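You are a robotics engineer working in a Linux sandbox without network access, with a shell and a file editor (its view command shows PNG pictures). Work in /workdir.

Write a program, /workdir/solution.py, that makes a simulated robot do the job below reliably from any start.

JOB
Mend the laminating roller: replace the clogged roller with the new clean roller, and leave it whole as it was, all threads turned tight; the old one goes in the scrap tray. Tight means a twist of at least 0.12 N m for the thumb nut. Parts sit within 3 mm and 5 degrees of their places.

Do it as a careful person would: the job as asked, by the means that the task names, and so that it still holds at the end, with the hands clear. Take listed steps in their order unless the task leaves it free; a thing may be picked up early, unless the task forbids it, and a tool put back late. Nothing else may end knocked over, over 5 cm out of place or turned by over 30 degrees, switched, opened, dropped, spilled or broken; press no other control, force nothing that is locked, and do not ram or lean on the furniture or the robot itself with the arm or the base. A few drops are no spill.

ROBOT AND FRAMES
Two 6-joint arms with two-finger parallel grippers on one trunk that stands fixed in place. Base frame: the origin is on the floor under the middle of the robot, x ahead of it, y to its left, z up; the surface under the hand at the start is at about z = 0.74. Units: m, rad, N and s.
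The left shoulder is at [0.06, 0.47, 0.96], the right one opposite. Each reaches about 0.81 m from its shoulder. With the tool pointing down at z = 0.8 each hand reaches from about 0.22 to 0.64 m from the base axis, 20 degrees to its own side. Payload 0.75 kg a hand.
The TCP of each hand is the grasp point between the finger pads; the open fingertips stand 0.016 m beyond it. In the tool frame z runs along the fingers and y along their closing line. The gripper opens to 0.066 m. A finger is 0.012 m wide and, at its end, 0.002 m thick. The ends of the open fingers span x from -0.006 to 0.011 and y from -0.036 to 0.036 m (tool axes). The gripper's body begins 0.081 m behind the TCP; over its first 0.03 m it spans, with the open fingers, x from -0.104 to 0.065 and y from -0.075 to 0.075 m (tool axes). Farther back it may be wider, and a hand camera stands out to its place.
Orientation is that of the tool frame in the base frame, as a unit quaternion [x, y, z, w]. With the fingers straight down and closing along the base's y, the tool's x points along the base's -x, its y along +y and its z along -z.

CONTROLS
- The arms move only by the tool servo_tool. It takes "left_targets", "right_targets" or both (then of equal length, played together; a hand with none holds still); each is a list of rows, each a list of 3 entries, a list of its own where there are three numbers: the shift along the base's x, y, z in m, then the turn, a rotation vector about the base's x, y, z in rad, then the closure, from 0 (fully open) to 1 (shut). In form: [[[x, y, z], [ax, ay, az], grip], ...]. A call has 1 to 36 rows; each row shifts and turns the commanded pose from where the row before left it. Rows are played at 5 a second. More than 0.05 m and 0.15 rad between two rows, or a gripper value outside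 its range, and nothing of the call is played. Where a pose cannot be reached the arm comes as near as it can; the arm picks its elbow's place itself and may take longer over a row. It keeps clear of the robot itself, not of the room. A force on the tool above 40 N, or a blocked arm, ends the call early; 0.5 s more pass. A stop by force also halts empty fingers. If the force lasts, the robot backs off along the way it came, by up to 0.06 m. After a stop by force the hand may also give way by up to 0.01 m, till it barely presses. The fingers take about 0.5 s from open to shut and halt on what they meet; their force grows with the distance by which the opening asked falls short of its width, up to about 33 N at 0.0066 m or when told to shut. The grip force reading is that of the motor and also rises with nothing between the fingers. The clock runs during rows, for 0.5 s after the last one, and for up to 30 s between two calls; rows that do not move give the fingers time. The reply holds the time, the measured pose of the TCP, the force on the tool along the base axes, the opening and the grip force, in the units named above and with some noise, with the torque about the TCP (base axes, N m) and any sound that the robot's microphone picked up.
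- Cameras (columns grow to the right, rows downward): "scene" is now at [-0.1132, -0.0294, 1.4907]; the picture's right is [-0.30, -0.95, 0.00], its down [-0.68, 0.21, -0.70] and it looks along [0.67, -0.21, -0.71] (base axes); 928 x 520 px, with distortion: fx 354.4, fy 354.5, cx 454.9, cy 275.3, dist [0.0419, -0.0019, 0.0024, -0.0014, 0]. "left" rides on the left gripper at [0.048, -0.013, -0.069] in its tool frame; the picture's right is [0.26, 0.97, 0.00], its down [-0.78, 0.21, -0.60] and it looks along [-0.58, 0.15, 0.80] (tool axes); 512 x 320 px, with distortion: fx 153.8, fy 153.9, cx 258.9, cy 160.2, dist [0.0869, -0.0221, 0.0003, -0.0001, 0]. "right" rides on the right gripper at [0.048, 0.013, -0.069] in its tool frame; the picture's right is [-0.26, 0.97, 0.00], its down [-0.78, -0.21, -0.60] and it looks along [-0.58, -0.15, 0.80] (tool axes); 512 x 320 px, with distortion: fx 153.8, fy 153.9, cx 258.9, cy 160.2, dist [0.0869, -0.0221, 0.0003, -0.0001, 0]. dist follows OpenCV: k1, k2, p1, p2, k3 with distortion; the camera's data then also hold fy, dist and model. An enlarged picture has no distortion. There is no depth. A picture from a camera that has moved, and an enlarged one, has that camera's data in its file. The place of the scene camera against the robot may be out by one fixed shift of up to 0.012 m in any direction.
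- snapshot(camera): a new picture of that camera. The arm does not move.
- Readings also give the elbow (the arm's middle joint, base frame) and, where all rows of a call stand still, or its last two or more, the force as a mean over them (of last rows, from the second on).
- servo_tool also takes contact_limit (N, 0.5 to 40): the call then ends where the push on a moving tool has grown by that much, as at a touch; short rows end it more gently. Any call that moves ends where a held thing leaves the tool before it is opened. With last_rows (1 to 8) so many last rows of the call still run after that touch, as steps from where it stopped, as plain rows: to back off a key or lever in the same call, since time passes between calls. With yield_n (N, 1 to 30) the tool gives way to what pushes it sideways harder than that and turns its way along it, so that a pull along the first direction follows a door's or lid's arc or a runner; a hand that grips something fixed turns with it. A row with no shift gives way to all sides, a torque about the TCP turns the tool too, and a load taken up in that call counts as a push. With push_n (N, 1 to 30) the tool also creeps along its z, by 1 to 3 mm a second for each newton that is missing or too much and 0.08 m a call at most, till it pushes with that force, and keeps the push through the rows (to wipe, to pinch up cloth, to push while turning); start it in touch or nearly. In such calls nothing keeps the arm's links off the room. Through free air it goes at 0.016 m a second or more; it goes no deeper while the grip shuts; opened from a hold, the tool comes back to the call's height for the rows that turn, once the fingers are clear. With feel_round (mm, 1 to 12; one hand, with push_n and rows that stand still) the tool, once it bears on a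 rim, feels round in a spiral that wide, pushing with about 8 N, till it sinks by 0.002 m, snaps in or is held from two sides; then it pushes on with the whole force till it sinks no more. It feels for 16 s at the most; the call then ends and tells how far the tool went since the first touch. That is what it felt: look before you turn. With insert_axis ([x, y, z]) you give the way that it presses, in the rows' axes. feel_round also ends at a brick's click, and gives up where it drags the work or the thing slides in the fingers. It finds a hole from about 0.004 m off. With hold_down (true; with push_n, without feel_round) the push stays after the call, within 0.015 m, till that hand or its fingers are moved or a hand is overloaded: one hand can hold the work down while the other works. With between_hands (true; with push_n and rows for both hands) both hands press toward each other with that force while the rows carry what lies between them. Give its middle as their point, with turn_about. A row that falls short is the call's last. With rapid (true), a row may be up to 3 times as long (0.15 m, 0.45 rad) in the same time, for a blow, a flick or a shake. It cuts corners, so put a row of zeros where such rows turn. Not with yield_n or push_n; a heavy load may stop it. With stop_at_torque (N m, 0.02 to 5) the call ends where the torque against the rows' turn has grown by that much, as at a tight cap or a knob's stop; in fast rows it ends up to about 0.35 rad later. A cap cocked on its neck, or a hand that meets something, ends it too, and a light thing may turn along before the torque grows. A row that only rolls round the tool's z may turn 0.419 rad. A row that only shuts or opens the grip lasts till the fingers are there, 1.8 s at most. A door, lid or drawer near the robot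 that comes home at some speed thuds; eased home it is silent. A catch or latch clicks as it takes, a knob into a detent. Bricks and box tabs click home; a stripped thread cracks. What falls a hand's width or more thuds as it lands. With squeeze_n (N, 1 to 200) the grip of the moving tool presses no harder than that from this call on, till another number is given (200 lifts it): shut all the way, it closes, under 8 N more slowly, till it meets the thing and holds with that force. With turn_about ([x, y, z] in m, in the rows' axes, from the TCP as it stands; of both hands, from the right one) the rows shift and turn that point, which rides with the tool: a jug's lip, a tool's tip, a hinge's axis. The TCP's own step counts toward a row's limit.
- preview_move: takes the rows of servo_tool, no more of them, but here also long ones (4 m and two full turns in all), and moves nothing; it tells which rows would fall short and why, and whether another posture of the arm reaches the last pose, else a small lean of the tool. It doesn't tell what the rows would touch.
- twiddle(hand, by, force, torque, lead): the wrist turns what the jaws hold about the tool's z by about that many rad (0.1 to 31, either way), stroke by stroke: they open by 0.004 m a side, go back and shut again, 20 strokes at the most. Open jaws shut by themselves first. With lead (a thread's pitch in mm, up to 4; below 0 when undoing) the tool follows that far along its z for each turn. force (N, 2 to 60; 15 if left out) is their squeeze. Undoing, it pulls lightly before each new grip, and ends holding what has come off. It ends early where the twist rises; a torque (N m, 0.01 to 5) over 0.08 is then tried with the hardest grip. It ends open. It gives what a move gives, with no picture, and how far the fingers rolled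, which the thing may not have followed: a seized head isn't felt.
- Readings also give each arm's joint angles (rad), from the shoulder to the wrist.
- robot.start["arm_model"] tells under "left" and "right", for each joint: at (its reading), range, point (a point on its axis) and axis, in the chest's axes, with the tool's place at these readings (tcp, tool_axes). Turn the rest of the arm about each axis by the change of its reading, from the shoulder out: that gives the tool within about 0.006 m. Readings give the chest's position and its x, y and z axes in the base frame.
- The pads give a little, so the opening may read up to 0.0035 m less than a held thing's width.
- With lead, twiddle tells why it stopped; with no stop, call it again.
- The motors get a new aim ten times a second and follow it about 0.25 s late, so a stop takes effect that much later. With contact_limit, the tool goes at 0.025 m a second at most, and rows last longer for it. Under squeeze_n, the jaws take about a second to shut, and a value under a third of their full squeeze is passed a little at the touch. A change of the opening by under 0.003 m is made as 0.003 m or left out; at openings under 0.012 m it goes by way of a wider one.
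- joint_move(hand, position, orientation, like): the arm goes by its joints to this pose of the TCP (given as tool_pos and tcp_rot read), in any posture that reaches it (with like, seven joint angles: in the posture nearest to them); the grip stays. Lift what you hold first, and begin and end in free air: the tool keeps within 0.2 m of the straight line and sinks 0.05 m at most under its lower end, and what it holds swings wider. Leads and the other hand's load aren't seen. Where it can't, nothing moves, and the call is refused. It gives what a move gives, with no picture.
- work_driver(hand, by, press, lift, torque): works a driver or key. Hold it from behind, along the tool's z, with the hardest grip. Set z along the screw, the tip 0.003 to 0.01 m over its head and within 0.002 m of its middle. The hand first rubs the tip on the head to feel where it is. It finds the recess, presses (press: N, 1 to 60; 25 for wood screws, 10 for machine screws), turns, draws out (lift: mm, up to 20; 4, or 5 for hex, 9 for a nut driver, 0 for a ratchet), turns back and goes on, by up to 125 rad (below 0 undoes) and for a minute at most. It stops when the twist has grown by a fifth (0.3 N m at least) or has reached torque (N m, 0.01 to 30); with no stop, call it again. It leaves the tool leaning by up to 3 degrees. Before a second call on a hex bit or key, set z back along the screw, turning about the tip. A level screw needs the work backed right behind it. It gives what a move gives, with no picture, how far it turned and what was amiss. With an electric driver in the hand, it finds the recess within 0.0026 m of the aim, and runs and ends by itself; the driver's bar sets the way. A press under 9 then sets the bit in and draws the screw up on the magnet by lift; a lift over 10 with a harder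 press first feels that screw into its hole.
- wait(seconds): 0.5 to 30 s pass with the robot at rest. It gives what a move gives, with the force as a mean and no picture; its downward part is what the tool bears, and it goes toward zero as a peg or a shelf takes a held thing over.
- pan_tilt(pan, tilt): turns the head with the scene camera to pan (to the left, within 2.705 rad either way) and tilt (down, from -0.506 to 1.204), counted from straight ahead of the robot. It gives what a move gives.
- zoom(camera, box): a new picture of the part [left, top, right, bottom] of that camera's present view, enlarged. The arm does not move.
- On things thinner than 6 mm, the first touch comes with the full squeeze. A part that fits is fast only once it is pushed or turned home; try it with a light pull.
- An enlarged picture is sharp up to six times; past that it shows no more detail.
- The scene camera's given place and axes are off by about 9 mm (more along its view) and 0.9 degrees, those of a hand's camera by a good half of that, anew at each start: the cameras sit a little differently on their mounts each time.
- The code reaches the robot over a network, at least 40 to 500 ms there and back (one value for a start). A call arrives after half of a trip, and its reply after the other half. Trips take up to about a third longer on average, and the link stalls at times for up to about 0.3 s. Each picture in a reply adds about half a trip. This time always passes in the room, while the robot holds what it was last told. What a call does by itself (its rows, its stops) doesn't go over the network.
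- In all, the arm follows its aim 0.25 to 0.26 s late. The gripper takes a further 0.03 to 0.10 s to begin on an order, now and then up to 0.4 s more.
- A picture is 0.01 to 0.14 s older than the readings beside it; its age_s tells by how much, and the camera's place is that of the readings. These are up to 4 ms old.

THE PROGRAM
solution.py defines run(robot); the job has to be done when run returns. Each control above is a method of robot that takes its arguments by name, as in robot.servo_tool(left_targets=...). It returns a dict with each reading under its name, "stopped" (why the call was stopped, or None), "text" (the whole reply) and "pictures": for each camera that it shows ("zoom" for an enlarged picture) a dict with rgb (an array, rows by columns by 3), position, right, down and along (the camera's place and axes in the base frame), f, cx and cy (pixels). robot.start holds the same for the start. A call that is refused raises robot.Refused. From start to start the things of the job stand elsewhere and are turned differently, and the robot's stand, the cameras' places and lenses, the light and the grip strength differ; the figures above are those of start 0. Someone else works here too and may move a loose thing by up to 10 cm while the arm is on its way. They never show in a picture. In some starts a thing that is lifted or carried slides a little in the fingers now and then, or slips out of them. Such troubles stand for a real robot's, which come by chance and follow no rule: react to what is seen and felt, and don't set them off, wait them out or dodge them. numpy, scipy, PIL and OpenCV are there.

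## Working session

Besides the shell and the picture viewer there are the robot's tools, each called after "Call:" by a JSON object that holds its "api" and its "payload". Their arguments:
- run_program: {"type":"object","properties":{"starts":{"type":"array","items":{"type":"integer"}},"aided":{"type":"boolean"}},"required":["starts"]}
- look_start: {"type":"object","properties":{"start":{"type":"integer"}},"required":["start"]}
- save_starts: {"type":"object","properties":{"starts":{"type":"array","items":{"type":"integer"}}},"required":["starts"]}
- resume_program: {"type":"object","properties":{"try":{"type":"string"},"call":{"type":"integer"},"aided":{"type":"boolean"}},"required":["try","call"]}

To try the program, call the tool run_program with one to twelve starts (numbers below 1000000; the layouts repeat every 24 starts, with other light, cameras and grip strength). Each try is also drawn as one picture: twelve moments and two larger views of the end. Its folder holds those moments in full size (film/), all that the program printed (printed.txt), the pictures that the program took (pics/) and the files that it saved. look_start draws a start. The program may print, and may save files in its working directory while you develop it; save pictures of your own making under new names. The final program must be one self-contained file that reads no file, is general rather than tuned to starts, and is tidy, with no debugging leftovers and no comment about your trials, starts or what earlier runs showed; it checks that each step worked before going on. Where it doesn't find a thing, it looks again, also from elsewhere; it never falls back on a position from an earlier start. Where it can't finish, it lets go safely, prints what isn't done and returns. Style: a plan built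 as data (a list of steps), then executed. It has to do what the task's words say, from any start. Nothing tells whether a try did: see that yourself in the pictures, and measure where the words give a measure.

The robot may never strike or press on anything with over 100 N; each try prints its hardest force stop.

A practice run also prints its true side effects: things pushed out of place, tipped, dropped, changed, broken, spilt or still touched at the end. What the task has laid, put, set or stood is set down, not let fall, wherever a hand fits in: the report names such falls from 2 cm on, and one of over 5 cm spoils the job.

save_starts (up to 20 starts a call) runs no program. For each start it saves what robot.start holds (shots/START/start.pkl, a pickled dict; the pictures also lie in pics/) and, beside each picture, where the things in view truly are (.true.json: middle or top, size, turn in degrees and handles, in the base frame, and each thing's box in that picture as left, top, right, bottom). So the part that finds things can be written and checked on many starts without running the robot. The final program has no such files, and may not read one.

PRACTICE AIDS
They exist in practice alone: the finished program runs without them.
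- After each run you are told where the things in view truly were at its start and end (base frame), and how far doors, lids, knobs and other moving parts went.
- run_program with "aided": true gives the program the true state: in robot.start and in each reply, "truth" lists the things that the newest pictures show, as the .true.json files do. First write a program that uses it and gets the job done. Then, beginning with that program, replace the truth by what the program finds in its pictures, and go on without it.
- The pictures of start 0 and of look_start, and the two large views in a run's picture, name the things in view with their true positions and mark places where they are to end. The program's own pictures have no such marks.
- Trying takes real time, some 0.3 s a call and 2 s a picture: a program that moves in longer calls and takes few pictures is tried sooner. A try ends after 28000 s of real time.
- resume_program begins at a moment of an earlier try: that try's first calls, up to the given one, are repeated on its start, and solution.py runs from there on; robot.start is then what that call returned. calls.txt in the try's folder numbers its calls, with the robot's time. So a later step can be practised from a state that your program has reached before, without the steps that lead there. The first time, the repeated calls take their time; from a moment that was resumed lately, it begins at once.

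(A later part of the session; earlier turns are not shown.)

```bash
cd /workdir && cat src/debug.py; cat dev/story.py; ls runs/040_start129 | head -40; ls runs/040_start129/pics | wc -l; cut -c1-260 runs/040_start129/log.txt | head -90
```

```text
# ======================================================================= DEBUG
import pickle as _pk, time as _time, traceback as _tb, sys as _sys
np.set_printoptions(precision=1, suppress=True, linewidth=200)
_S = dict(calls=0, fits=0, log=None, job=None)
def _log(*a):
    if _S['log'] is None: _S['log'] = open('log.txt', 'w')
    print(*a, file=_S['log'], flush=True)
def _say(*a):
    print(*a); _log('##', *a)
_call = Link.__call__
def _c(self, control, **k):
    r = _call(self, control, **k); _S['calls'] += 1
    h = 'left' if 'left_targets' in k else 'right' if 'right_targets' in k else k.get('hand')
    if h:
        f = [x.name for x in _tb.extract_stack()[:-1] if x.name not in ('play', 'play_joints', 'follow', '_w', '<lambda>')][-2:]
        _log(_S['calls'], '%.0f' % r['clock'], h[0], '/'.join(f), np.array(r[h+'_tool_pos'])*1000, 'F', r[h+'_ft_force'], 'Mz', r[h+'_moment'][2], 'w', r[h+'_gripper_width'], r['stopped'] or '',
             [l for l in r['text'].split('\n') if any(w in l for w in ('sound', 'heard', 'crack', 'thud', 'click', 'out of reach'))] or '')
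    return r
Link.__call__ = _c
_meas = Eye.measure; _view = Eye.view; _fit = fit_outline
def _v(self, *a, **k):
    v = _view(self, *a, **k); _S.setdefault('views', []).append(v); return v
Eye.view = _v
def fit_outline(*a):
    r = _fit(*a); _S.setdefault('agree', {})[r[0].top.tobytes()] = r[1]; return r
def _m(self, looks, guess, doubt, **k):
    _S['views'] = []; _S['agree'] = {}; r = _meas(self, looks, guess, doubt, **k); _S['fits'] += 1; n = _S['fits']
    _pk.dump(dict(pics=[dict(rgb=v.rgb, f=v.f, cx=v.centre[0], cy=v.centre[1]) for v in _S['views']], place=self.place, axes=self.axes, bench=self.bench, hand=self.hand,
                  width=self.width(), colours=looks.colours, whole=looks is WHOLE_NUT, shiny=looks is SHINY_ROLLER, guess=tuple(guess), doubt=doubt, k=k, r=r and tuple(r)), open(f'fit{n:03d}.pkl', 'wb'))
    _log('  fit', n, looks.colours, 'off', r and (r.top-guess.top)*1000, 'top', r and r.top*1000, 'axis', r and r.axis*57.3, 'foot', r and below_top(r, .075 if looks.length > .01 else .014)*1000, 'agree %.2f' % (_S['agree'].get(r.top.tobytes(), 0) if r else 0))
    return r
Eye.measure = _m
_rest = Eye.nut_at_rest; _bf = best_fit
def best_fit(*a):
    r = _bf(*a); _S.setdefault('merits', []).append('%.2f' % r[0]); return r
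def _r(self, middle, up, doubt):
    _S['views'] = []; _S['merits'] = []; r = _rest(self, middle, up, doubt); _S['fits'] += 1; n = _S['fits']
    _pk.dump(dict(pics=[dict(rgb=v.rgb, f=v.f, cx=v.centre[0], cy=v.centre[1]) for v in _S['views']], place=self.place, axes=self.axes, bench=self.bench, hand=self.hand,
                  width=self.width(), colours=('brass',), whole=True, middle=middle, up=up, doubt=doubt, r=r and tuple(r)), open(f'fit{n:03d}.pkl', 'wb'))
    _log('  rest', n, _S['merits'], r and ((below_top(r, .004)-middle)*1000, 'tilt %.0f' % (57.3*np.arccos(np.clip(r.axis@up, -1, 1)))))
    return r
Eye.nut_at_rest = _r
_cal = Eye.calibrate
def _k(self):
    _cal(self); _log('  calib', self.hand, '%.2f' % self.trust, self.place*1000)
Eye.calibrate = _k
_upd = Room.update
def _u(self, view, held=None):
    _S['looks'] = _S.get('looks', 0)+1
    _pk.dump(dict(rgb=view.rgb, f=view.f, cx=view.centre[0], cy=view.centre[1], place=view.place, axes=view.axes, bench=view.bench, hidden=view.hidden.copy()), open(f"look{_S['looks']:02d}.pkl", 'wb'))
    r = _upd(self, view, held)
    _log('  look', _S['looks'], 'axle', self.axle[:2]*1000, 'tray', self.tray and self.tray.middle[:2]*1000, 'stand', self.stand and self.stand.middle[:2]*1000,
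         {n[:5]+('' if n in r else '?'): (below_top(p, KINDS[n].length/2)*1000).round().tolist() for n, p in self.parts.items() if n not in self.mounted})
    return r
Room.update = _u
def _wrap(name, show):
    f = getattr(Job, name)
    def _w(self, *a, **k):
        _log('>', name); r = f(self, *a, **k); m = show(self, a, r)
        if m: _log('  <', name, *m)
        return r
    setattr(Job, name, _w)
_wrap('sight', lambda s, a, r: r and (r.top*1000, 'lean', a[0].lean*57.3))
_wrap('feel_down', lambda s, a, r: ('aim', a[1]*1000, 'touch', None if r is None else (r-a[1])*1000, 'end', (a[0].pose()[0]-a[1])*1000))
_wrap('sight_axle', lambda s, a, r: ('moved', (r-a[1])*1000))
_wrap('slide_roller_down', lambda s, a, r: None)
_wrap('lower', lambda s, a, r: ('above %.1f' % (r*1000),))
_wrap('grip', lambda s, a, r: (a[0].hand, a[1], 'tilt %.2f' % np.arctan2(-a[2].axis[0], -a[2].axis[2]), 'axis', a[3].part.axis*57.3, 'ok' if r else 'REPLAN', 'score %.2f' % a[3].score, 'q', a[0].joints()*57.3, 'offset', a[0].offset*1000))
_fd = Job.feel_down
def _f(self, *a): _S['hops'] = _S.get('hops', 0)+1; return _fd(self, *a)
Job.feel_down = _f
_feed = Job.feed
def _fe(self, arm, tip, *a):
    _S['hops'] = 0; _feed(self, arm, tip, *a)
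    _say('  fed', arm.load, 'hops', _S['hops'], 'foot-tip', (below_top(moved(arm.hold, *arm.pose()), KINDS[arm.load].length)-tip)*1000)
Job.feed = _fe
def attempt(action, job):
    try:
        action(job); return True
    except Trouble as t:
        _say('TROUBLE in', action.__name__, 'call', _S['calls'], ':', t); return False
    except Exception:
        _say('EXCEPTION', _tb.format_exc()[-900:]); return False
def run(robot):
    t0 = _time.time(); first = 0
    if RESUME:
        d = _pk.load(open('/workdir/runs/%s/step%d.pkl' % RESUME[:2], 'rb')); first = RESUME[1]
        job = _thaw(d['job']); job.link.robot = robot; _upgrade(job); _S['calls'] = d['calls']
        if len(RESUME) > 2:
            job.link.state = robot.start
            for a in job.arms: a.load = None; a.closure = OPEN; a.park()
            job.room.forget(RESUME[2])
    else: job = Job(robot)
    for index, (title, action) in list(enumerate(PLAN))[first:]:
        job.link.robot = None; _pk.dump(dict(job=_freeze(job), calls=_S['calls']), open(f'step{index}.pkl', 'wb')); job.link.robot = robot
        _log('#### step', index, title, 'call', _S['calls'])
        if index == STOP: return
        try: ok = carry_out(action, job)
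        except Exception: _say(_tb.format_exc()); return
        if not ok:
            carry_out(Job.give_up, job); _say('NOT DONE', title); return
    _say('DONE', 'calls', _S['calls'], 'sim %.0f' % job.link.state['clock'], 'real %.0f' % (_time.time()-t0))
def _upgrade(job):
    job.regrips = getattr(job, 'regrips', 0)
    if len(job.room.green) != len(CELLS):
        g = np.zeros(MAP.shape[:2], bool); g[:, 20:131] = job.room.green.reshape(-1, 111); job.room.green = g.ravel()
import io as _io
class _P(_pk.Pickler):
    def persistent_id(self, o):
        return o.__name__ if isinstance(o, type) and globals().get(o.__name__) is o and o.__module__ == Job.__module__ else None
class _U(_pk.Unpickler):
    def persistent_load(self, n): return globals()[n]
def _freeze(o):
    b = _io.BytesIO(); _P(b).dump(o); return b.getvalue()
def _thaw(b): return _U(_io.BytesIO(b)).load()
import sys,re
L=open(f'runs/{sys.argv[1]}/log.txt').read().split('\n')
start=int(sys.argv[2]) if len(sys.argv)>2 else 0; stop=int(sys.argv[3]) if len(sys.argv)>3 else 1e9
c=0
for i,l in enumerate(L):
    m=re.match(r'(\d+) \d+ [lr] ',l)
    if m: c=int(m[1])
    if not start<=c<=stop: continue
    l=re.sub(r'\s+',' ',l)
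    if l.startswith(' rest'): print(c,l.replace('array','')[:90])
    elif l.startswith(' < grip'): print(c,l[:l.index(' q [')], re.search(r'\[(.*?)\]',L[i-1])[0] if 'ok' in l else '')
    elif l.startswith(' < lower'): print(c,l,re.search(r'\[(.*?)\]',L[i-1])[0])
    elif l.startswith('## '): print(l[:100])
calls.txt
film
film.png
fit001.pkl
fit002.pkl
fit003.pkl
fit004.pkl
fit005.pkl
fit006.pkl
fit007.pkl
fit008.pkl
fit009.pkl
fit010.pkl
fit011.pkl
fit012.pkl
fit013.pkl
fit014.pkl
fit015.pkl
fit016.pkl
fit017.pkl
fit018.pkl
fit019.pkl
fit020.pkl
fit021.pkl
fit022.pkl
fit023.pkl
fit024.pkl
fit025.pkl
fit026.pkl
fit027.pkl
fit028.pkl
fit029.pkl
fit030.pkl
fit031.pkl
fit032.pkl
fit033.pkl
fit034.pkl
fit035.pkl
fit036.pkl
fit037.pkl
332
#### step 0 look over the bench call 0
1 1 l survey/park [ 274.9   89.3 1071.9] F [-2.6, 5.3, -1.8] Mz -0.04 w 0.0659  
2 3 l survey/park [ 332.4  468.8 1115.2] F [2.7, -0.4, 1.4] Mz 0.05 w 0.0659  
3 5 l attempt/survey [ 332.   468.8 1114.9] F [2.6, -0.8, 1.9] Mz 0.02 w 0.0481  
4 6 r survey/park [ 370.8 -189.5 1071.8] F [-4.4, -3.8, -2.4] Mz -0.01 w 0.0659  
5 8 r survey/park [ 332.9 -468.6 1115. ] F [3.6, 0.5, 2.7] Mz -0.06 w 0.0659  
6 9 r attempt/survey [ 332.4 -468.4 1114.9] F [3.8, -0.4, 2.2] Mz -0.05 w 0.0481  
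  look 1 axle [418.  -29.4] tray [392.6  76.5] stand [517.1 110. ] {'clean': [630.0, -180.0, 752.0]}
#### step 1 measure the nut on the axle call 9
10 19 r travel/move [418.1 -31.9 925.9] F [-5.1, -6.4, -2.5] Mz -0.03 w 0.0481  
11 21 r travel/move [420.  -29.6 909.8] F [-2.6, -3.9, -0.9] Mz -0.03 w 0.0481  
  calib right 0.00 [ 47.9  12.7 -69.6]
15 25 r calibrate/move [407.2 -45.4 941.1] F [-4.6, -7.3, -0.8] Mz 0.02 w 0.0481  
  calib right 0.00 [ 47.9  12.7 -69.6]
18 28 r calibrate/move [394.7 -58.7 958.1] F [2.0, 1.5, 1.3] Mz 0.0 w 0.0481  
  calib right 0.00 [ 47.9  12.7 -69.6]
21 31 r calibrate/move [383.3 -74.6 983.8] F [0.3, 0.4, -0.2] Mz 0.03 w 0.0481  
  calib right 0.00 [ 47.9  12.7 -69.6]
24 34 r calibrate/move [ 369.5  -94.1 1012.1] F [-0.1, 0.9, -0.5] Mz -0.01 w 0.0481  
  calib right 0.00 [ 47.9  12.7 -69.6]
27 38 r calibrate/move [418.  -30.1 910.5] F [-6.5, -7.9, -0.3] Mz -0.02 w 0.0481  
## TROUBLE in measure_thread call 27 : the right camera does not show the fingers plainly
28 40 r let_go/jaws [418.1 -30.  910.5] F [-6.3, -7.9, -1.4] Mz -0.02 w 0.0481  
29 42 r let_go/move [418.8 -28.2 951.9] F [4.0, 5.6, 0.9] Mz -0.01 w 0.0481  
30 49 r travel/move [ 324.3 -469.3 1124.3] F [-2.5, 0.0, -2.7] Mz 0.06 w 0.0481  
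31 51 r travel/move [ 330.7 -470.7 1117.4] F [-2.4, 0.3, -2.9] Mz -0.02 w 0.0481  
32 52 r park/park [ 330.6 -470.7 1117.3] F [1.9, -0.2, 2.5] Mz 0.04 w 0.0481  
33 59 r travel/move [414.9 -28.2 917.6] F [1.1, -0.2, -0.6] Mz -0.01 w 0.0481  
34 61 r travel/move [419.4 -30.1 913.6] F [1.5, 1.9, 0.2] Mz -0.06 w 0.0481  
  calib right 0.00 [ 47.9  12.7 -69.6]
37 64 r calibrate/move [406.7 -45.1 940.8] F [1.1, 1.6, -0.2] Mz -0.03 w 0.0481  
  calib right 0.00 [ 47.9  12.7 -69.6]
40 67 r calibrate/move [394.4 -59.9 963.7] F [4.5, 4.1, 1.6] Mz -0.01 w 0.0481  
  calib right 0.00 [ 47.9  12.7 -69.6]
43 70 r calibrate/move [381.1 -76.  988.5] F [4.0, 3.9, 1.8] Mz 0.01 w 0.0481  
  calib right 0.00 [ 47.9  12.7 -69.6]
46 73 r calibrate/move [ 369.3  -92.7 1013.9] F [3.3, 5.4, 1.8] Mz -0.02 w 0.0481  
  calib right 0.00 [ 47.9  12.7 -69.6]
49 77 r calibrate/move [419.  -33.2 917.1] F [-2.9, -5.7, -0.6] Mz 0.02 w 0.0481  
## TROUBLE in measure_thread call 49 : the right camera does not show the fingers plainly
50 79 r let_go/jaws [419.2 -32.7 917. ] F [1.6, 0.1, 0.7] Mz 0.0 w 0.0481  
51 81 r let_go/move [419.  -30.4 962.1] F [2.7, 4.1, 0.1] Mz 0.01 w 0.0481  
52 88 r travel/move [ 326.2 -469.5 1125.5] F [-3.4, -1.2, -3.3] Mz 0.0 w 0.0481  
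53 90 r travel/move [ 333.2 -471.  1117.4] F [0.2, -0.7, -2.3] Mz 0.03 w 0.0481  
54 90 r park/park [ 332.7 -471.  1116.3] F [4.1, -0.4, 1.6] Mz 0.07 w 0.0481  
55 97 r travel/move [414.2 -27.9 922.2] F [0.6, 1.0, -0.4] Mz -0.03 w 0.0481  
56 99 r travel/move [421.1 -30.2 908.8] F [6.0, 7.6, 0.4] Mz 0.06 w 0.0481  
  calib right 0.00 [ 47.9  12.7 -69.6]
59 102 r calibrate/move [407.7 -45.8 937.2] F [0.5, 1.2, 0.0] Mz -0.04 w 0.0481  
  calib right 0.00 [ 47.9  12.7 -69.6]
62 106 r calibrate/move [394.4 -61.  962.7] F [-2.2, -2.6, -0.9] Mz -0.01 w 0.0481  
  calib right 0.00 [ 47.9  12.7 -69.6]
65 109 r calibrate/move [383.2 -76.6 983.5] F [1.0, 1.5, 0.1] Mz 0.01 w 0.0481  
  calib right 0.72 [ 44.7   9.7 -71.9]
68 112 r calibrate/move [ 370.   -92.4 1009.7] F [-0.2, -1.7, -0.8] Mz 0.02 w 0.0481  
  calib right 0.72 [ 44.7   9.7 -71.9]
71 116 r calibrate/move [420.3 -32.3 906.5] F [-5.3, -5.7, -1.8] Mz 0.0 w 0.0481  
> sight
  fit 1 ('brass',) off [-9.4 -8.9  6.2] top [-10.7  -5.2  52.7] axis [  2.5   0.8 -57.2] foot [-11.3  -5.4  66.6] agree 0.85
  < sight [430.7 -27.7 853.7] lean [0. 0. 0.]
> sight
  fit 2 ('brass', 'resin') off [-0.   0.1 -0.2] top [-10.8  -5.1  52.5] axis [  1.9   3.8 -57.1] foot [-13.2 -10.1 127.3] agree 0.91
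  < sight [430.7 -27.7 853.9] lean [0. 0. 0.]
74 125 r measure_thread/move [426.6 -24.8 886. ] F [-3.8, -4.4, -1.1] Mz 0.0 w 0.0481  
> sight
  fit 3 ('brass',) off [-2.  -3.8 -0.9] top [-1.9 -2.2 31.7] axis [  1.    0.2 -57.3] foot [-2.1 -2.3 45.7] agree 0.81
  < sight [424.  -23.4 854.3] lean [3.9 1.2 0. ]
> sight
  fit 4 ('brass', 'resin') off [ 0.1  0.1 -0.2] top [-1.8 -2.2 31.5] axis [  0.7  -0.2 -57.3] foot [ -2.6  -1.9 106.5] agree 0.85
  < sight [424.1 -23.4 854.5] lean [3.9 1.2 0. ]
77 129 r measure_thread/move [423.7 -21.4 868.4] F [0.7, 1.4, 1.8] Mz -0.03 w 0.0481  
> sight
  fit 5 ('brass',) off [-1.   0.2 -0.7] top [-1.   2.2 13.2] axis [  1.4  -0.2 -57.3] foot [-1.3  2.2 27.2] agree 0.77
  < sight [423.6 -23.7 855.2] lean [3.6 0.4 0. ]
> sight
  fit 6 ('brass', 'resin') off [ 0.2 -0.  -0.4] top [-0.8  2.2 12.8] axis [  0.6  -0.4 -57.3] foot [-1.6  2.7 87.8] agree 0.90
  < sight [423.8 -23.6 855.6] lean [3.6 0.4 0. ]
#### step 2 unscrew the thumb nut and lay it aside call 79
80 132 r reach_nut/jaws [424.1 -21.1 867.1] F [2.2, 3.8, 1.6] Mz -0.03 w 0.0481  
> sight
  fit 7 ('brass',) off [-1.  -0.5  5.6] top [-2.2  1.8 14.1] axis [ -2.7  -0.3 -57.2] foot [-1.5  1.8 28.1] agree 0.79
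  < sight [422.8 -23.3 853. ] lean [3.6 0.2 0. ]
82 135 r reach_nut/move [422.3 -23.1 856.8] F [2.6, 3.4, 0.4] Mz -0.02 w 0.0481  
83 137 r regrip_nut/jaws [422.6 -22.7 856.1] F [2.8, 4.6, 1.3] Mz 0.01 w 0.0359  
84 140 r regrip_nut/roll [421.  -24.9 855.3] F [-4.8, -4.8, -1.2] Mz 0.01 w 0.0359  
> sight
  fit 8 ('brass',) off [-3.1  0.8 -0.3] top [-1.4  2.4  2. ] axis [ -0.4  -0.3 -57.3] foot [-1.3  2.5 16. ] agree 0.79
  < sight [423.2 -26.5 853.3] lean [3.6 0.2 0. ]
86 143 r regrip_nut/settle [424.5 -27.  857.1] F [2.0, 2.4, 0.4] Mz 0.04 w 0.0359  
87 144 r regrip_nut/settle [422.6 -27.6 856.6] F [-3.6, -3.6, -0.8] Mz 0.02 w 0.0359  
```

```bash
cd /workdir && ls runs/040_start129/pics | head -30; sed -n 1,30p runs/040_start129/calls.txt | cut -c1-200; grep -h "calib " runs/0[23][0-9]_*/log.txt runs/040_*/log.txt | awk '{print $2, $3}' | sort | uniq -c | sort -k3 | awk '{printf "%s %s x%s; ", $2,$3,$1}'; cat src/p2_view.py; cat mont.py
```

```text
000_left.json
000_left.png
000_right.json
000_right.png
000_scene.json
000_scene.png
009_scene.json
009_scene.png
010_zoom.json
010_zoom.png
014_right.json
014_right.png
015_zoom.json
015_zoom.png
016_zoom.json
016_zoom.png
019_zoom.json
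019_zoom.png
020_zoom.json
020_zoom.png
022_zoom.json
022_zoom.png
023_zoom.json
023_zoom.png
026_zoom.json
026_zoom.png
027_zoom.json
027_zoom.png
029_zoom.json
029_zoom.png
1 1.0 s joint_move
2 3.2 s joint_move
3 4.7 s servo_tool
4 6.0 s joint_move
5 7.9 s joint_move
6 9.3 s servo_tool
7 10.7 s pan_tilt
8 11.1 s snapshot
9 11.6 s zoom
10 19.2 s servo_tool
11 21.0 s servo_tool
12 21.3 s snapshot
13 21.9 s zoom
14 22.4 s zoom
15 24.7 s servo_tool
16 25.0 s zoom
17 25.5 s zoom
18 27.8 s servo_tool
19 28.1 s zoom
20 28.6 s zoom
21 30.9 s servo_tool
22 31.2 s zoom
23 31.6 s zoom
24 33.9 s servo_tool
25 34.3 s zoom
26 34.7 s zoom
27 38.0 s servo_tool
28 39.7 s servo_tool
29 42.1 s servo_tool
30 48.8 s servo_tool
left 0.00 x16; right 0.00 x16; left 0.66 x1; right 0.72 x2; left 0.84 x1; left 0.85 x1; left 0.86 x1; left 0.87 x2; right 0.88 x1; left 0.88 x3; left 0.89 x1; left 0.90 x2; right 0.91 x3; left 0.91 x5; right 0.92 x1; left 0.92 x5; left 0.93 x4; right 0.93 x9; left 0.94 x4; right 0.94 x7; left 0.95 x3; right 0.95 x7; left 0.96 x3; right 0.96 x4; left 0.97 x6; right 0.97 x7; left 0.98 x3; right 0.98 x13; left 0.99 x1; # ------------------------------------------------------------------- pictures

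# Mean and spread of log(R/G), log(G/B) and log brightness, each less the bench's.
COLOURS = {
    "bench": ((0.00, 0.00, -0.10), (0.055, 0.030, 0.25)),
    "brass": ((0.43, 0.74, -0.15), (0.090, 0.220, 0.40)),
    "resin": ((0.40, 0.20, -0.05), (0.085, 0.120, 0.33)),
    "steel": ((0.13, -0.14, 0.00), (0.045, 0.040, 0.28)),
    "paper": ((0.15, -0.15, 0.60), (0.030, 0.030, 0.10)),
    "tray": ((0.20, -0.17, -0.58), (0.045, 0.050, 0.16)),
    "red": ((0.88, 0.03, -0.10), (0.170, 0.100, 0.35)),
    "blue": ((-0.10, -0.42, -0.40), (0.070, 0.090, 0.35)),
}


def log_colour(rgb, blur):
    r, g, b = cv2.split(np.log(cv2.GaussianBlur(rgb.astype(np.float32), (0, 0), blur) + 8))
    return cv2.merge([r - g, g - b, (r + g + b) / 3])


def bench_colour(rgb):
    """The colour of the green bench in this camera, which sets its white balance."""
    pixels = log_colour(rgb, 1.5).reshape(-1, 3)
    green = pixels[(pixels[:, 1] - pixels[:, 0] > 0.16) & (pixels[:, 0] < 0.02) & (pixels[:, 1] > 0.04)]
    if len(green) < 0.03 * len(pixels):
        raise Trouble("the bench is not in view")
    return np.median(green, 0)


def cylinder(part, length, radius=RADIUS):
    """Corners of a cylinder that hangs from the part's top."""
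    u, v = across(part.axis)
    angles = np.linspace(0, 2 * np.pi, 20, endpoint=False)[:, None]
    ring = part.top + radius * (np.cos(angles) * u + np.sin(angles) * v)
    return np.vstack([ring, ring - length * part.axis])


def block(middle, yaw, size):
    """Corners of a box that stands on the bench."""
    corners = grid([-0.5, 0.5], [-0.5, 0.5], [0, 1]) * size
    return at_height(middle, TABLE) + corners @ turn_z(yaw).T


class View:
    """An undistorted picture with the place and axes of its camera."""

    def __init__(self, picture, place, axes, bench=None):
        self.rgb, self.f = picture["rgb"], picture["f"]
        self.centre = np.array([picture["cx"], picture["cy"]])
        self.place, self.axes, self.bench = place, axes, bench
        self.hidden = np.zeros(self.rgb.shape[:2], np.uint8)
        self.classes = None
        self.soften(1.0)

    def soften(self, blur, vivid=0):
        """Prepare the image for finding edges; vivid stresses colour over shading."""
        image = cv2.GaussianBlur(np.sqrt(self.rgb.astype(np.float32) / 255 + 0.01), (0, 0), blur)
        self.image = (image + vivid * (image - image.mean(2, keepdims=True))) * blur

    def project(self, points):
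        d = (np.asarray(points) - self.place) @ self.axes.T
        return self.centre + self.f * d[..., :2] / np.maximum(d[..., 2:], 0.005)

    def ray(self, pixel):
        return unit(np.r_[(pixel - self.centre) / self.f, 1] @ self.axes)

    def on_level(self, pixel, z):
        ray = self.ray(pixel)
        return self.place + ray * (z - self.place[2]) / ray[2]

    def scale(self, point):
        """Pixels to the metre at this point."""
        return self.f / ((point - self.place) @ self.axes[2])

    def shows(self, pixels):
        size = np.array(self.rgb.shape[1::-1])
        inside = np.all((pixels > 3) & (pixels < size - 4), -1)
        return inside & (self.sample(self.hidden, pixels) == 0)

    def hide(self, points, margin=0):
        hull = cv2.convexHull(np.clip(self.project(points), -2e4, 2e4).astype(np.int32))
        cv2.fillConvexPoly(self.hidden, hull, 1)
        cv2.polylines(self.hidden, [hull], True, 1, max(1, int(2 * margin)))

    @staticmethod
    def sample(image, pixels):
        flat = pixels.reshape(len(pixels), -1, 2).astype(np.float32)
        values = cv2.remap(image, flat, None, cv2.INTER_LINEAR, borderMode=cv2.BORDER_REPLICATE)
        return values.reshape(pixels.shape[:-1] + image.shape[2:])

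    def evidence(self, *colours, unsure=()):
        """Per pixel: 1 where it has one of these colours, -1 where another, 0 where hidden or unsure."""
        if self.classes is None:
            colour = log_colour(self.rgb, 1.5) - self.bench
            weights = {name: np.exp(-0.5 * (((colour - np.float32(mean)) / np.float32(spread)) ** 2).sum(2))
                       for name, (mean, spread) in COLOURS.items()}
            weights["other"] = np.full(self.hidden.shape, 1e-3, np.float32)
            total = sum(weights.values())
            self.classes = {name: weight / total for name, weight in weights.items()}
        share = sum(self.classes[name] for name in 2 * colours + unsure)
        return ((share - 1) * (self.hidden == 0)).astype(np.float32)

    def ribs(self, scale):
        """Per pixel: 1 where it is ribbed like a roller at this scale, -1 where smooth, 0 where hidden."""
        grey = cv2.GaussianBlur(np.sqrt(self.rgb.mean(2, dtype=np.float32) / 255 + 0.01), (0, 0), 1)
        slope = np.hypot(*np.gradient(grey))
        least = 3.5 * np.percentile(slope, 30) + 0.001
        for operation, size in ((cv2.MORPH_CLOSE, 0.003), (cv2.MORPH_OPEN, 0.006), (cv2.MORPH_ERODE, 0.0015)):
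            disc = cv2.getStructuringElement(cv2.MORPH_ELLIPSE, (int(size * scale) | 1,) * 2)
            slope = cv2.morphologyEx(slope, operation, disc)
        return (np.clip(1.5 * np.log(slope / least + 1e-3), -1, 1) * (self.hidden == 0)).astype(np.float32)

    def match(self, evidence, solid, reach, mirror=None):
        """Slide a convex solid's outline over the evidence; give its best score and shift in pixels.

        Of the solid's face that is a mirror, nothing is expected.
        """
        pixels = self.project(solid)
        rim = int(np.clip(0.005 * self.scale(solid.mean(0)), 4, 40))
        corner = np.floor(pixels.min(0)) - rim
        size = np.ceil(pixels.max(0) - corner).astype(int) + rim + 1
        if size.max() > 1500:
            return -1.0, np.zeros(2)

        def hull(points):
            return cv2.convexHull(np.round((self.project(points) - corner) * 16).astype(np.int32))

        inside = cv2.fillConvexPoly(np.zeros(size[::-1], np.float32), hull(solid), 1, shift=4)
        around = cv2.polylines(inside.copy(), [hull(solid)], True, 1, 2 * rim, shift=4) - inside
        template = 0.65 * inside / inside.sum() - 0.35 * around / around.sum()
        if mirror is not None:
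            cv2.fillConvexPoly(template, hull(mirror), 0, shift=4)
        window = cv2.warpAffine(evidence, np.c_[np.eye(2), reach - corner], tuple(map(int, size + 2 * reach)))
        scores = cv2.matchTemplate(window, template, cv2.TM_CCORR)
        _, best, _, where = cv2.minMaxLoc(scores)
        return best, np.array(where) - reach

    def edges(self, pixels, normals, reach, keep=3):
        """The strongest edges across an outline: their offsets along the normals, and their strengths."""
        steps, along = np.arange(-reach - 2, reach + 3.0), np.arange(-3, 4.0)
        tangents = np.c_[-normals[:, 1], normals[:, 0]]
        patch = (pixels[:, None, None] + steps[None, :, None, None] * normals[:, None, None]
                 + along[None, None, :, None] * tangents[:, None, None])
        profile = self.sample(self.image, patch).mean(2)
        slope = norm(profile[:, 2:] - profile[:, :-2], axis=2)
        before, here, after = slope[:, :-2], slope[:, 1:-1], slope[:, 2:]
        peaks = np.where((here >= before) & (here > after), here, 0)
        offsets = steps[2:-2] + np.clip(0.5 * (before - after) / np.minimum(before - 2 * here + after, -1e-9), -1, 1)
        order = np.argsort(-peaks, 1)[:, :keep]
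        return np.take_along_axis(offsets, order, 1), np.take_along_axis(peaks, order, 1)

    def normals(self, points, tangents):
        pixels = self.project(points)
        d = self.project(points + 1e-4 * tangents) - pixels
        d /= norm(d, axis=1, keepdims=True) + 1e-12
        return pixels, np.c_[d[:, 1], -d[:, 0]]


import sys
from PIL import Image, ImageDraw
def mont(files, out, cols=2, w=None):
    ims=[Image.open(f).convert('RGB') for f in files]
    if w: ims=[i.resize((w,int(i.height*w/i.width)),Image.LANCZOS) for i in ims]
    W=max(i.width for i in ims); H=max(i.height for i in ims)
    rows=(len(ims)+cols-1)//cols
    M=Image.new('RGB',(W*cols,H*rows))
    for k,i in enumerate(ims):
        M.paste(i,((k%cols)*W,(k//cols)*H))
        ImageDraw.Draw(M).text(((k%cols)*W+3,(k//cols)*H+3),'/'.join(files[k].split('/')[-3::2]),fill=(255,255,0))
    M.save(out)
if __name__=='__main__':
    mont(sys.argv[4:],sys.argv[1],int(sys.argv[2]),int(sys.argv[3]) or None)
```

```bash
cd /workdir && P=runs/040_start129/pics; python3 mont.py /tmp/m.png 3 512 $P/014_right.png $P/015_zoom.png $P/016_zoom.png $P/000_right.png $P/026_zoom.png $P/027_zoom.png runs/040_start128/pics/014_*.png runs/040_start128/pics/015_zoom.png runs/040_start128/pics/016_zoom.png && cat $P/014_right.json; echo; cat $P/015_zoom.json; echo; cat $P/016_zoom.json; grep -l "calib [a-z]* 0.00" runs/*/log.txt
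```

```text
{"position": [0.3801, -0.0592, 0.9803], "right": [-0.5903, 0.8072, -0.001], "down": [0.6471, 0.4741, 0.5972], "along": [0.4824, 0.3519, -0.8022], "f": 153.8, "cx": 258.9, "cy": 160.2, "fy": 153.9, "dist": [0.0869, -0.0221, 0.0003, -0.0001, 0], "model": "radial", "age_s": 0.039}
{"position": [0.3801, -0.0592, 0.9804], "right": [-0.5903, 0.8072, -0.001], "down": [0.6471, 0.4739, 0.5974], "along": [0.4825, 0.3521, -0.802], "f": 620.6, "cx": 414.2, "cy": 168.6, "age_s": 0.028}
{"position": [0.3801, -0.0592, 0.9805], "right": [-0.5903, 0.8072, -0.0009], "down": [0.647, 0.4738, 0.5976], "along": [0.4827, 0.3522, -0.8019], "f": 622.6, "cx": 92.6, "cy": 244.2, "age_s": 0.03}runs/027_start52/log.txt
runs/027_start57/log.txt
runs/027_start64/log.txt
runs/028_start81/log.txt
runs/028_start84/log.txt
runs/036_start105/log.txt
runs/037_start117/log.txt
runs/037_start118/log.txt
runs/038_start105/log.txt
runs/040_start129/log.txt
```

View /tmp/m.png

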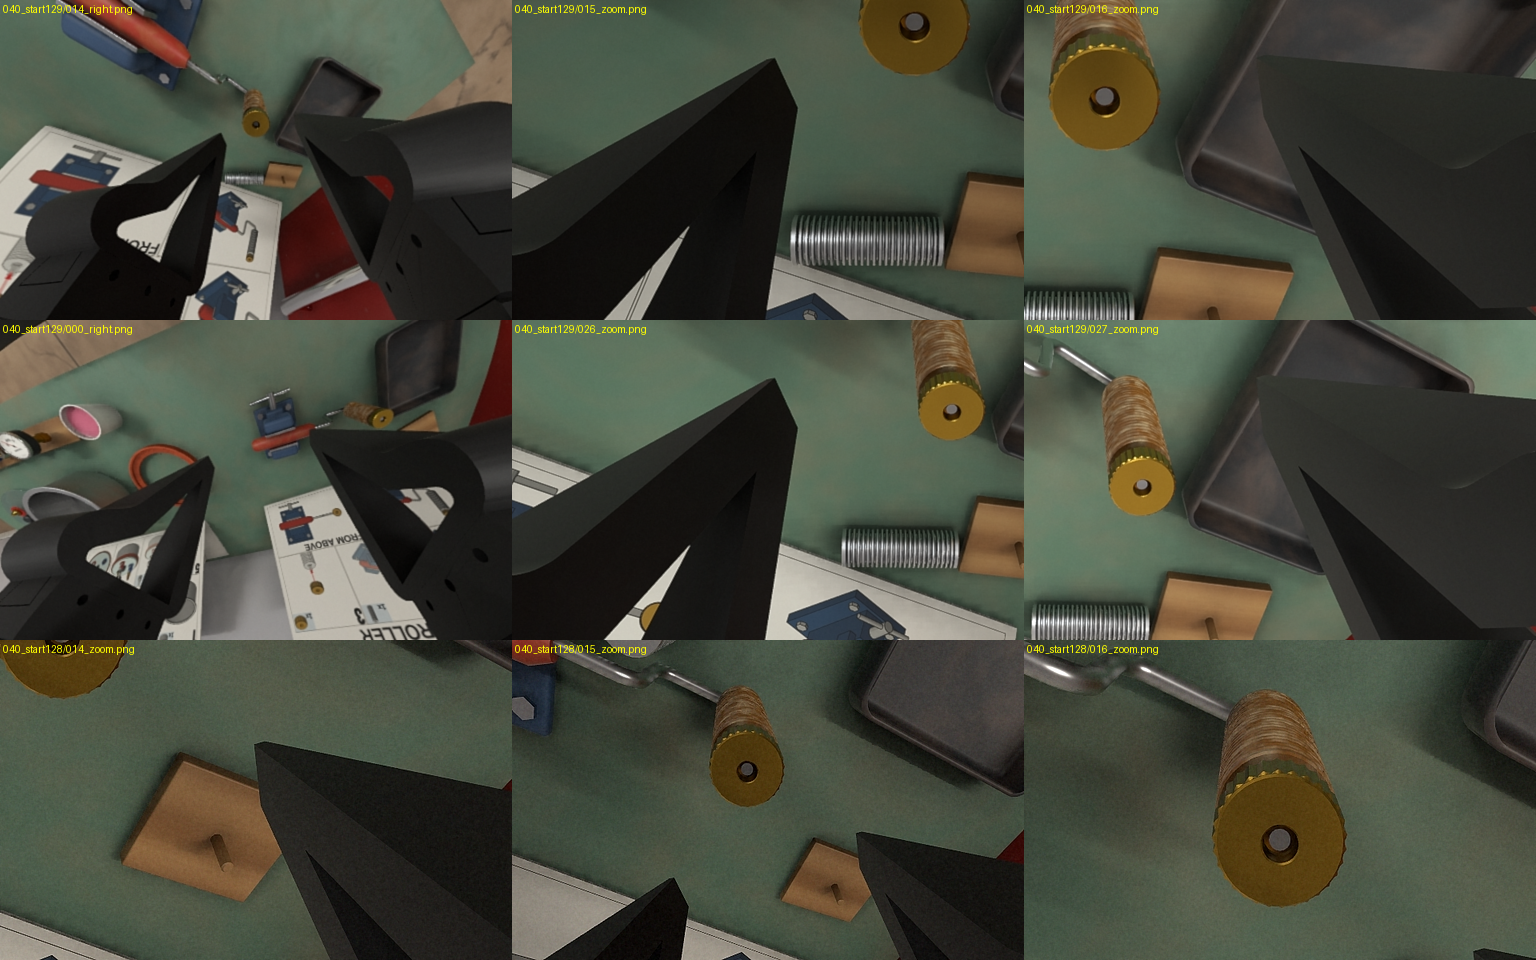

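```bash
cd /workdir && grep -n "calib\|TROUBLE\|#### \|fed " runs/040_start129/log.txt | cut -c1-150 | tail -32; cat dev/tight.py; python3 dev/tight.py 040 2>&1 | cut -c1-220 | tail -40
```

```text
50:  calib right 0.00 [ 47.9  12.7 -69.6]
51:62 106 r calibrate/move [394.4 -61.  962.7] F [-2.2, -2.6, -0.9] Mz -0.01 w 0.0481  
52:  calib right 0.00 [ 47.9  12.7 -69.6]
53:65 109 r calibrate/move [383.2 -76.6 983.5] F [1.0, 1.5, 0.1] Mz 0.01 w 0.0481  
54:  calib right 0.72 [ 44.7   9.7 -71.9]
55:68 112 r calibrate/move [ 370.   -92.4 1009.7] F [-0.2, -1.7, -0.8] Mz 0.02 w 0.0481  
56:  calib right 0.72 [ 44.7   9.7 -71.9]
57:71 116 r calibrate/move [420.3 -32.3 906.5] F [-5.3, -5.7, -1.8] Mz 0.0 w 0.0481  
78:#### step 2 unscrew the thumb nut and lay it aside call 79
195:#### step 3 pull the clogged roller off the axle call 175
205:  calib left 0.00 [ 47.9 -12.7 -69.6]
206:187 352 l calibrate/move [403.3   6.  907.8] F [-0.5, 1.2, -0.6] Mz 0.04 w 0.0481  
207:  calib left 0.00 [ 47.9 -12.7 -69.6]
208:190 355 l calibrate/move [395.1  20.4 939.6] F [0.0, -0.1, 0.4] Mz 0.03 w 0.0481  
209:  calib left 0.00 [ 47.9 -12.7 -69.6]
210:193 358 l calibrate/move [379.1  35.4 960.5] F [0.0, 0.1, 0.1] Mz 0.04 w 0.0481  
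211:  calib left 0.00 [ 47.9 -12.7 -69.6]
212:196 362 l calibrate/move [369.6  52.5 986.8] F [0.4, -0.2, 0.0] Mz -0.01 w 0.0481  
213:  calib left 0.87 [ 44.7 -12.6 -71.1]
214:199 366 l calibrate/move [415.9 -11.7 878.2] F [-0.6, -1.1, -1.0] Mz 0.0 w 0.0481  
239:#### step 4 set the clogged roller down in the scrap tray call 220
260:#### step 5 slide the clean roller on the axle call 238
351:##   fed clean roller hops 1 foot-tip [ 0.5 -0.2 -6.3]
373:#### step 6 screw the thumb nut on and tighten it call 328
383:  calib right 0.94 [ 46.7  12.2 -78.9]
385:## TROUBLE in screw_nut_on call 339 : the thumb nut is not where it was
487:##   fed thumb nut hops 3 foot-tip [ 1.4 -2.9 -2.9]
690:## TROUBLE in screw_nut_on call 587 : the nut did not run down its thread
716:##   fed thumb nut hops 1 foot-tip [ 1.7 -1.5 -2.4]
922:## TROUBLE in screw_nut_on call 779 : the nut did not run down its thread
967:##   fed thumb nut hops 2 foot-tip [ 1.6 -1.9 -2.2]
1094:#### step 7 clear the hands and check the work call 919
import sys,re,glob
for run in sorted(sum((glob.glob('runs/'+a+'*') for a in sys.argv[1:]),[])):
    try: L=open(run+'/log.txt').read().split('#### step 6')
    except: continue
    if len(L)<2: continue
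    off=len(re.findall(r'unscrew/roll',L[0])); strokes=[[]]
    for l in L[1].split('\n'):
        m=re.search(r'drive_nut/roll.*Mz (\S+)',l)
        if m: strokes[-1].append(round(float(m[1])*100))
        elif strokes[-1]: strokes.append([])
    strokes=[s for s in strokes if s]
    print(run[5:],'off',off,'on',len(strokes),'|',*strokes[-2][-13:],'(%d)|'%len(strokes[-2]),*strokes[-1][-22:],'(%d)'%len(strokes[-1]))
040_start120 off 8 on 9 | 18 20 25 27 24 28 28 24 17 20 17 24 34 (16)| 29 36 (2)
040_start121 off 8 on 9 | 8 7 13 15 13 19 21 27 (8)| 21 23 28 (3)
040_start122 off 8 on 8 | 8 8 6 10 12 10 13 28 31 (9)| 27 12 26 28 30 (5)
040_start123 off 8 on 9 | 8 7 13 12 5 7 4 11 24 31 (10)| 26 22 27 30 (4)
040_start124 off 8 on 9 | 19 23 23 29 (4)| 17 21 24 27 26 33 (6)
040_start125 off 8 on 9 | 25 25 24 26 27 31 (6)| 26 25 18 13 23 31 (6)
040_start126 off 8 on 8 | 8 12 7 11 8 10 11 18 22 25 25 28 (12)| 27 25 38 (3)
040_start127 off 8 on 8 | 7 9 7 15 18 20 16 22 26 26 23 26 40 (19)| 35 (1)
040_start128 off 8 on 8 | 7 9 9 5 22 24 27 31 (8)| 24 30 (2)
040_start129 off 8 on 25 | 7 8 7 9 9 7 18 23 28 (9)| 28 (1)
040_start130 off 8 on 8 | 4 3 7 4 5 7 14 15 19 21 24 26 28 (15)| 27 28 (2)
040_start131 off 8 on 9 | 7 8 6 10 28 31 (6)| 29 (1)
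```

```bash
cd /workdir && grep -c "out of reach" runs/040_*/log.txt; grep -h "out of reach" runs/040_*/log.txt | cut -c1-260 | head -20; cat src/p4_arm.py
```

```text
runs/040_start120/log.txt:0
runs/040_start121/log.txt:0
runs/040_start122/log.txt:0
runs/040_start123/log.txt:0
runs/040_start124/log.txt:0
runs/040_start125/log.txt:0
runs/040_start126/log.txt:0
runs/040_start127/log.txt:0
runs/040_start128/log.txt:0
runs/040_start129/log.txt:0
runs/040_start130/log.txt:0
runs/040_start131/log.txt:0
# ------------------------------------------------------------------- the arms

PLAY = np.array([0.006, 0.014, 0.003, 0.002, 0.002, 0.004])     # what friction costs each joint, in rad
WRIST_JOINTS = [2, 3, 4, 5]                                     # these have little play
POSE_WEIGHTS = np.r_[[1 / 0.0002] * 3, [1 / 0.01] * 3]
OPEN, AJAR, SHUT = 0.28, 0.45, 1.0
OPENING = {NUT: AJAR, OLD: OPEN, NEW: OPEN, None: OPEN}         # for taking a part and for letting it go


class Link:
    """The robot's controls, with its newest readings."""

    def __init__(self, robot):
        self.robot, self.state = robot, robot.start

    def __call__(self, control, **arguments):
        try:
            reply = getattr(self.robot, control)(**arguments)
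        except self.robot.Refused as refusal:
            raise Trouble(f"{control} was refused: {refusal}") from None
        if "left_tool_pos" in reply:
            self.state = reply
        return reply

    def zoom(self, camera, pixels, size, most):
        """An enlarged picture that takes in these pixels."""
        half = size * np.clip(np.max(np.ptp(pixels, axis=0) / size), 1 / most, 1) / 2
        middle = np.clip((pixels.min(0) + pixels.max(0)) / 2, half, size - half)
        box = np.round(np.r_[middle - half, middle + half]).astype(int).tolist()
        return self("zoom", camera=camera, box=box)["pictures"]["zoom"]


class Arm:
    """One arm.  Its poses are the motors' readings, set upright by the lean that its camera has seen."""

    def __init__(self, link, hand):
        self.link, self.hand, self.eye = link, hand, Eye(link, hand)
        self.rest = SHOULDER[hand] + [0.27, 0, 0.16]
        self.parked = False
        self.aim = self.read()          # the pose last commanded
        self.closure = 0.0
        self.sag = np.zeros(6)          # the joints' readings less their commands
        self.lean = np.zeros(3)         # from the read to the true tool axes, seen along the arm
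        self.offset = np.zeros(3)       # where this hand reads a place, less where the room has it
        self.load = self.hold = None    # the name of what it carries, and how that lies in the tool frame

    def reading(self, name):
        return self.link.state[f"{self.hand}_{name}"]

    def read(self):
        return np.array(self.reading("tool_pos")), Rotation.from_quat(self.reading("tcp_rot")).as_matrix()

    def joints(self):
        return inverse(self.hand, *self.read())

    def bearing(self, pos):
        out = pos - SHOULDER[self.hand]
        return np.arctan2(out[1], out[0])

    def upright(self, pos):
        return turn(turn_z(self.bearing(pos)) @ self.lean)

    def pose(self):
        pos, rot = self.read()
        return pos, self.upright(pos) @ rot

    def as_read(self, pos, rot):
        return pos, within_reach(self.hand, pos, self.upright(pos).T @ rot)

    def plumb(self, axis):
        """Learn the lean from an axis in the tool frame that is truly vertical."""
        pos, rot = self.read()
        self.lean = turn_z(-self.bearing(pos)) @ turn_vector(turn_between(rot @ axis, Z))

    def park(self):
        """Go to the rest pose by the joints, which also makes the commanded pose known again."""
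        pos, rot = self.read()
        rot = tool(0) if rot[2, 2] > -0.9 else rot
        ways = [(self.rest, tool(0))]
        if pos[2] < 1.06 and norm(level(pos - self.rest)) > 0.05:
            ways.insert(0, (at_height(pos, 1.08), within_reach(self.hand, at_height(pos, 1.08), rot)))
        for pos, rot in ways:
            reply = self.link("joint_move", hand=self.hand, position=pos.tolist(),
                              orientation=Rotation.from_matrix(rot).as_quat().tolist())
            if reply["stopped"]:
                self.aim = self.read()
                raise Trouble(reply["stopped"])
            self.aim = pos, rot
        self.learn_sag()
        self.parked = True

    def play(self, poses, **options):
        """Command these poses one after another; False where the arm could not reach one of them."""
        self.parked = False
        for first in range(0, len(poses), 36):
            rows, aim = [], self.aim
            for pos, rot in poses[first:first + 36]:
                rows.append([(pos - aim[0]).tolist(), turn_vector(rot @ aim[1].T).tolist(), self.closure])
                aim = pos, rot
            reply = self.link("servo_tool", **{self.hand + "_targets": rows}, **options)
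            short = "out of reach" in reply["text"]
            self.aim = self.read() if short or reply["stopped"] else aim
            if self.load and self.reading("gripper_width") < 0.012:
                raise Trouble(f"the {self.load} slipped out of the fingers")
            if reply["stopped"]:
                raise Trouble(reply["stopped"])
            if short:
                return False
        return True

    def play_joints(self, path):
        path, poses = np.unwrap([inverse(self.hand, *self.aim), *path], axis=0), []
        for last, q in zip(path, path[1:]):
            (p0, r0), (p1, r1) = forward(self.hand, last), forward(self.hand, q)
            count = int(max(norm(p1 - p0) / 0.04, norm(turn_vector(r1 @ r0.T)) / 0.125)) + 1
            poses += [forward(self.hand, last + (q - last) * (i + 1) / count) for i in range(count)]
        return self.play(poses)

    def follow(self, poses, learn=True):
        """Follow poses given as read, leading each joint by its play, and end with the joints relaxed."""
        path = np.array([inverse(self.hand, *self.aim)] + [inverse(self.hand, *pose) - self.sag for pose in poses])
        lead = np.clip(np.diff(path, axis=0) / 0.0005, -1, 1) * PLAY
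        arrived = self.play_joints([*(path[1:] + lead), path[-1] + lead[-1], path[-1] + lead[-1], path[-1]])
        if learn:
            self.learn_sag()
        return arrived

    def learn_sag(self):
        sag = self.joints() - inverse(self.hand, *self.aim)
        if np.abs(sag).max() < 0.15:
            self.sag = sag

    def line(self, start, end, step=0.02):
        """Poses on the straight line between two poses given as read, eased at both ends."""
        (p0, r0), (p1, r1) = start, end
        q0, q1 = inverse(self.hand, p0, r0), inverse(self.hand, p1, r1)
        swing = turn_vector(r1 @ r0.T)
        by_joints = norm(swing) > 0.3 or abs(q1[5] - q0[5]) > 1.5
        count = int(max(norm(p1 - p0) / step, norm(swing) / 0.085, np.abs(q1 - q0).max() / 0.085)) + 2
        poses = []
        for t in np.arange(1, count + 1) / count:
            t -= 0.4 * np.sin(2 * np.pi * t) / (2 * np.pi)
            pos = p0 + (p1 - p0) * t
            rot = forward(self.hand, q0 + (q1 - q0) * t)[1] if by_joints else turn(swing * t) @ r0
            poses.append((pos, within_reach(self.hand, pos, rot)))
        return poses

    def expected(self):
        return forward(self.hand, inverse(self.hand, *self.aim) + self.sag)

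    def move(self, pos, rot, step=0.02, learn=True):
        """Go straight to a pose, or as near to it as the arm can."""
        for _ in range(3):
            if self.follow(self.line(self.expected(), self.as_read(pos, rot), step), learn):
                return
        if norm(self.read()[0] - pos) > 0.03:
            raise Trouble(f"the {self.hand} arm does not reach that far")

    def joint_step(self, error, joints):
        slope = jacobian(self.hand, self.joints())
        step = np.zeros(6)
        step[joints] = np.linalg.lstsq(slope[:, joints] * POSE_WEIGHTS[:, None], error * POSE_WEIGHTS, rcond=None)[0]
        return step, norm((slope @ step - error)[3:])

    def settle(self, pos, rot, within=0.001):
        """Creep up on a pose, by the elbow and wrist alone where they can do it."""
        pos, rot = self.as_read(pos, rot)
        wiggle = np.r_[0, 0, 0, 0, 0, 0.05]
        for _ in range(12):
            now, axes = self.read()
            if self.reading("ft_force")[2] > 6 or norm(self.expected()[0] - now) > 0.025:   # it has met something
                pos = at_height(pos, max(pos[2], now[2] + 0.002))
                self.follow(self.line(self.expected(), (pos, rot)), learn=False)
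                continue
            error = np.r_[pos - now, turn_vector(rot @ axes.T)]
            if norm(error[:2]) < within and abs(error[2]) < 0.0015 and norm(error[3:]) < 0.02:
                break
            for more in ([], [0], [1], [0, 1]):
                step, slant = self.joint_step(error, more + WRIST_JOINTS)
                if slant < 0.015:
                    break
            q = inverse(self.hand, *self.aim) + step * (0.8 if norm(error[:3]) > 0.003 else 0.55)
            kick = q + 0.75 * np.clip(step / 0.001, -1, 1) * PLAY
            self.play_joints([kick + wiggle, kick - wiggle] + [kick] * bool(more) + [q])
        self.learn_sag()

    def nudge(self, shift):
        """A short shift by the elbow and wrist alone."""
        step = self.joint_step(np.r_[shift, 0, 0, 0], WRIST_JOINTS)[0]
        q = inverse(self.hand, *self.aim)
        self.play_joints([q + step / 2, q + step])

    def push(self, shift):
        """Shift the command, whether or not the hand can follow."""
        pos, rot = self.aim
        self.play([(pos + shift * t, rot) for t in (0.33, 0.66, 1, 1, 1)])

    def stir(self, radius):
        """Lead the command twice round a level circle, which frees a part that has wedged."""
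        pos, rot = self.aim
        self.play([(pos + radius * heading(a), rot) for a in np.arange(16) * np.pi / 4] + [(pos, rot)] * 2)

    def roll(self, angle, advance=0.0):
        """Turn about the tool's z, or about the carried part's axis, going forward by advance."""
        pos, rot = self.aim
        centre = level(self.hold.top) if self.load else np.zeros(3)
        count = int(abs(angle) / 0.4) + 1
        self.play([(pos + rot @ (centre - turn_z(angle * t) @ centre + advance * t * Z), rot @ turn_z(angle * t))
                   for t in np.arange(1, count + 1) / count])

    def jaws(self, closure):
        if closure < SHUT:
            self.load = None
        self.closure = closure
        self.play([self.aim] * 4)

    def gripping(self):
        return self.closure == SHUT and 0.018 < self.reading("gripper_width") < 0.029
```

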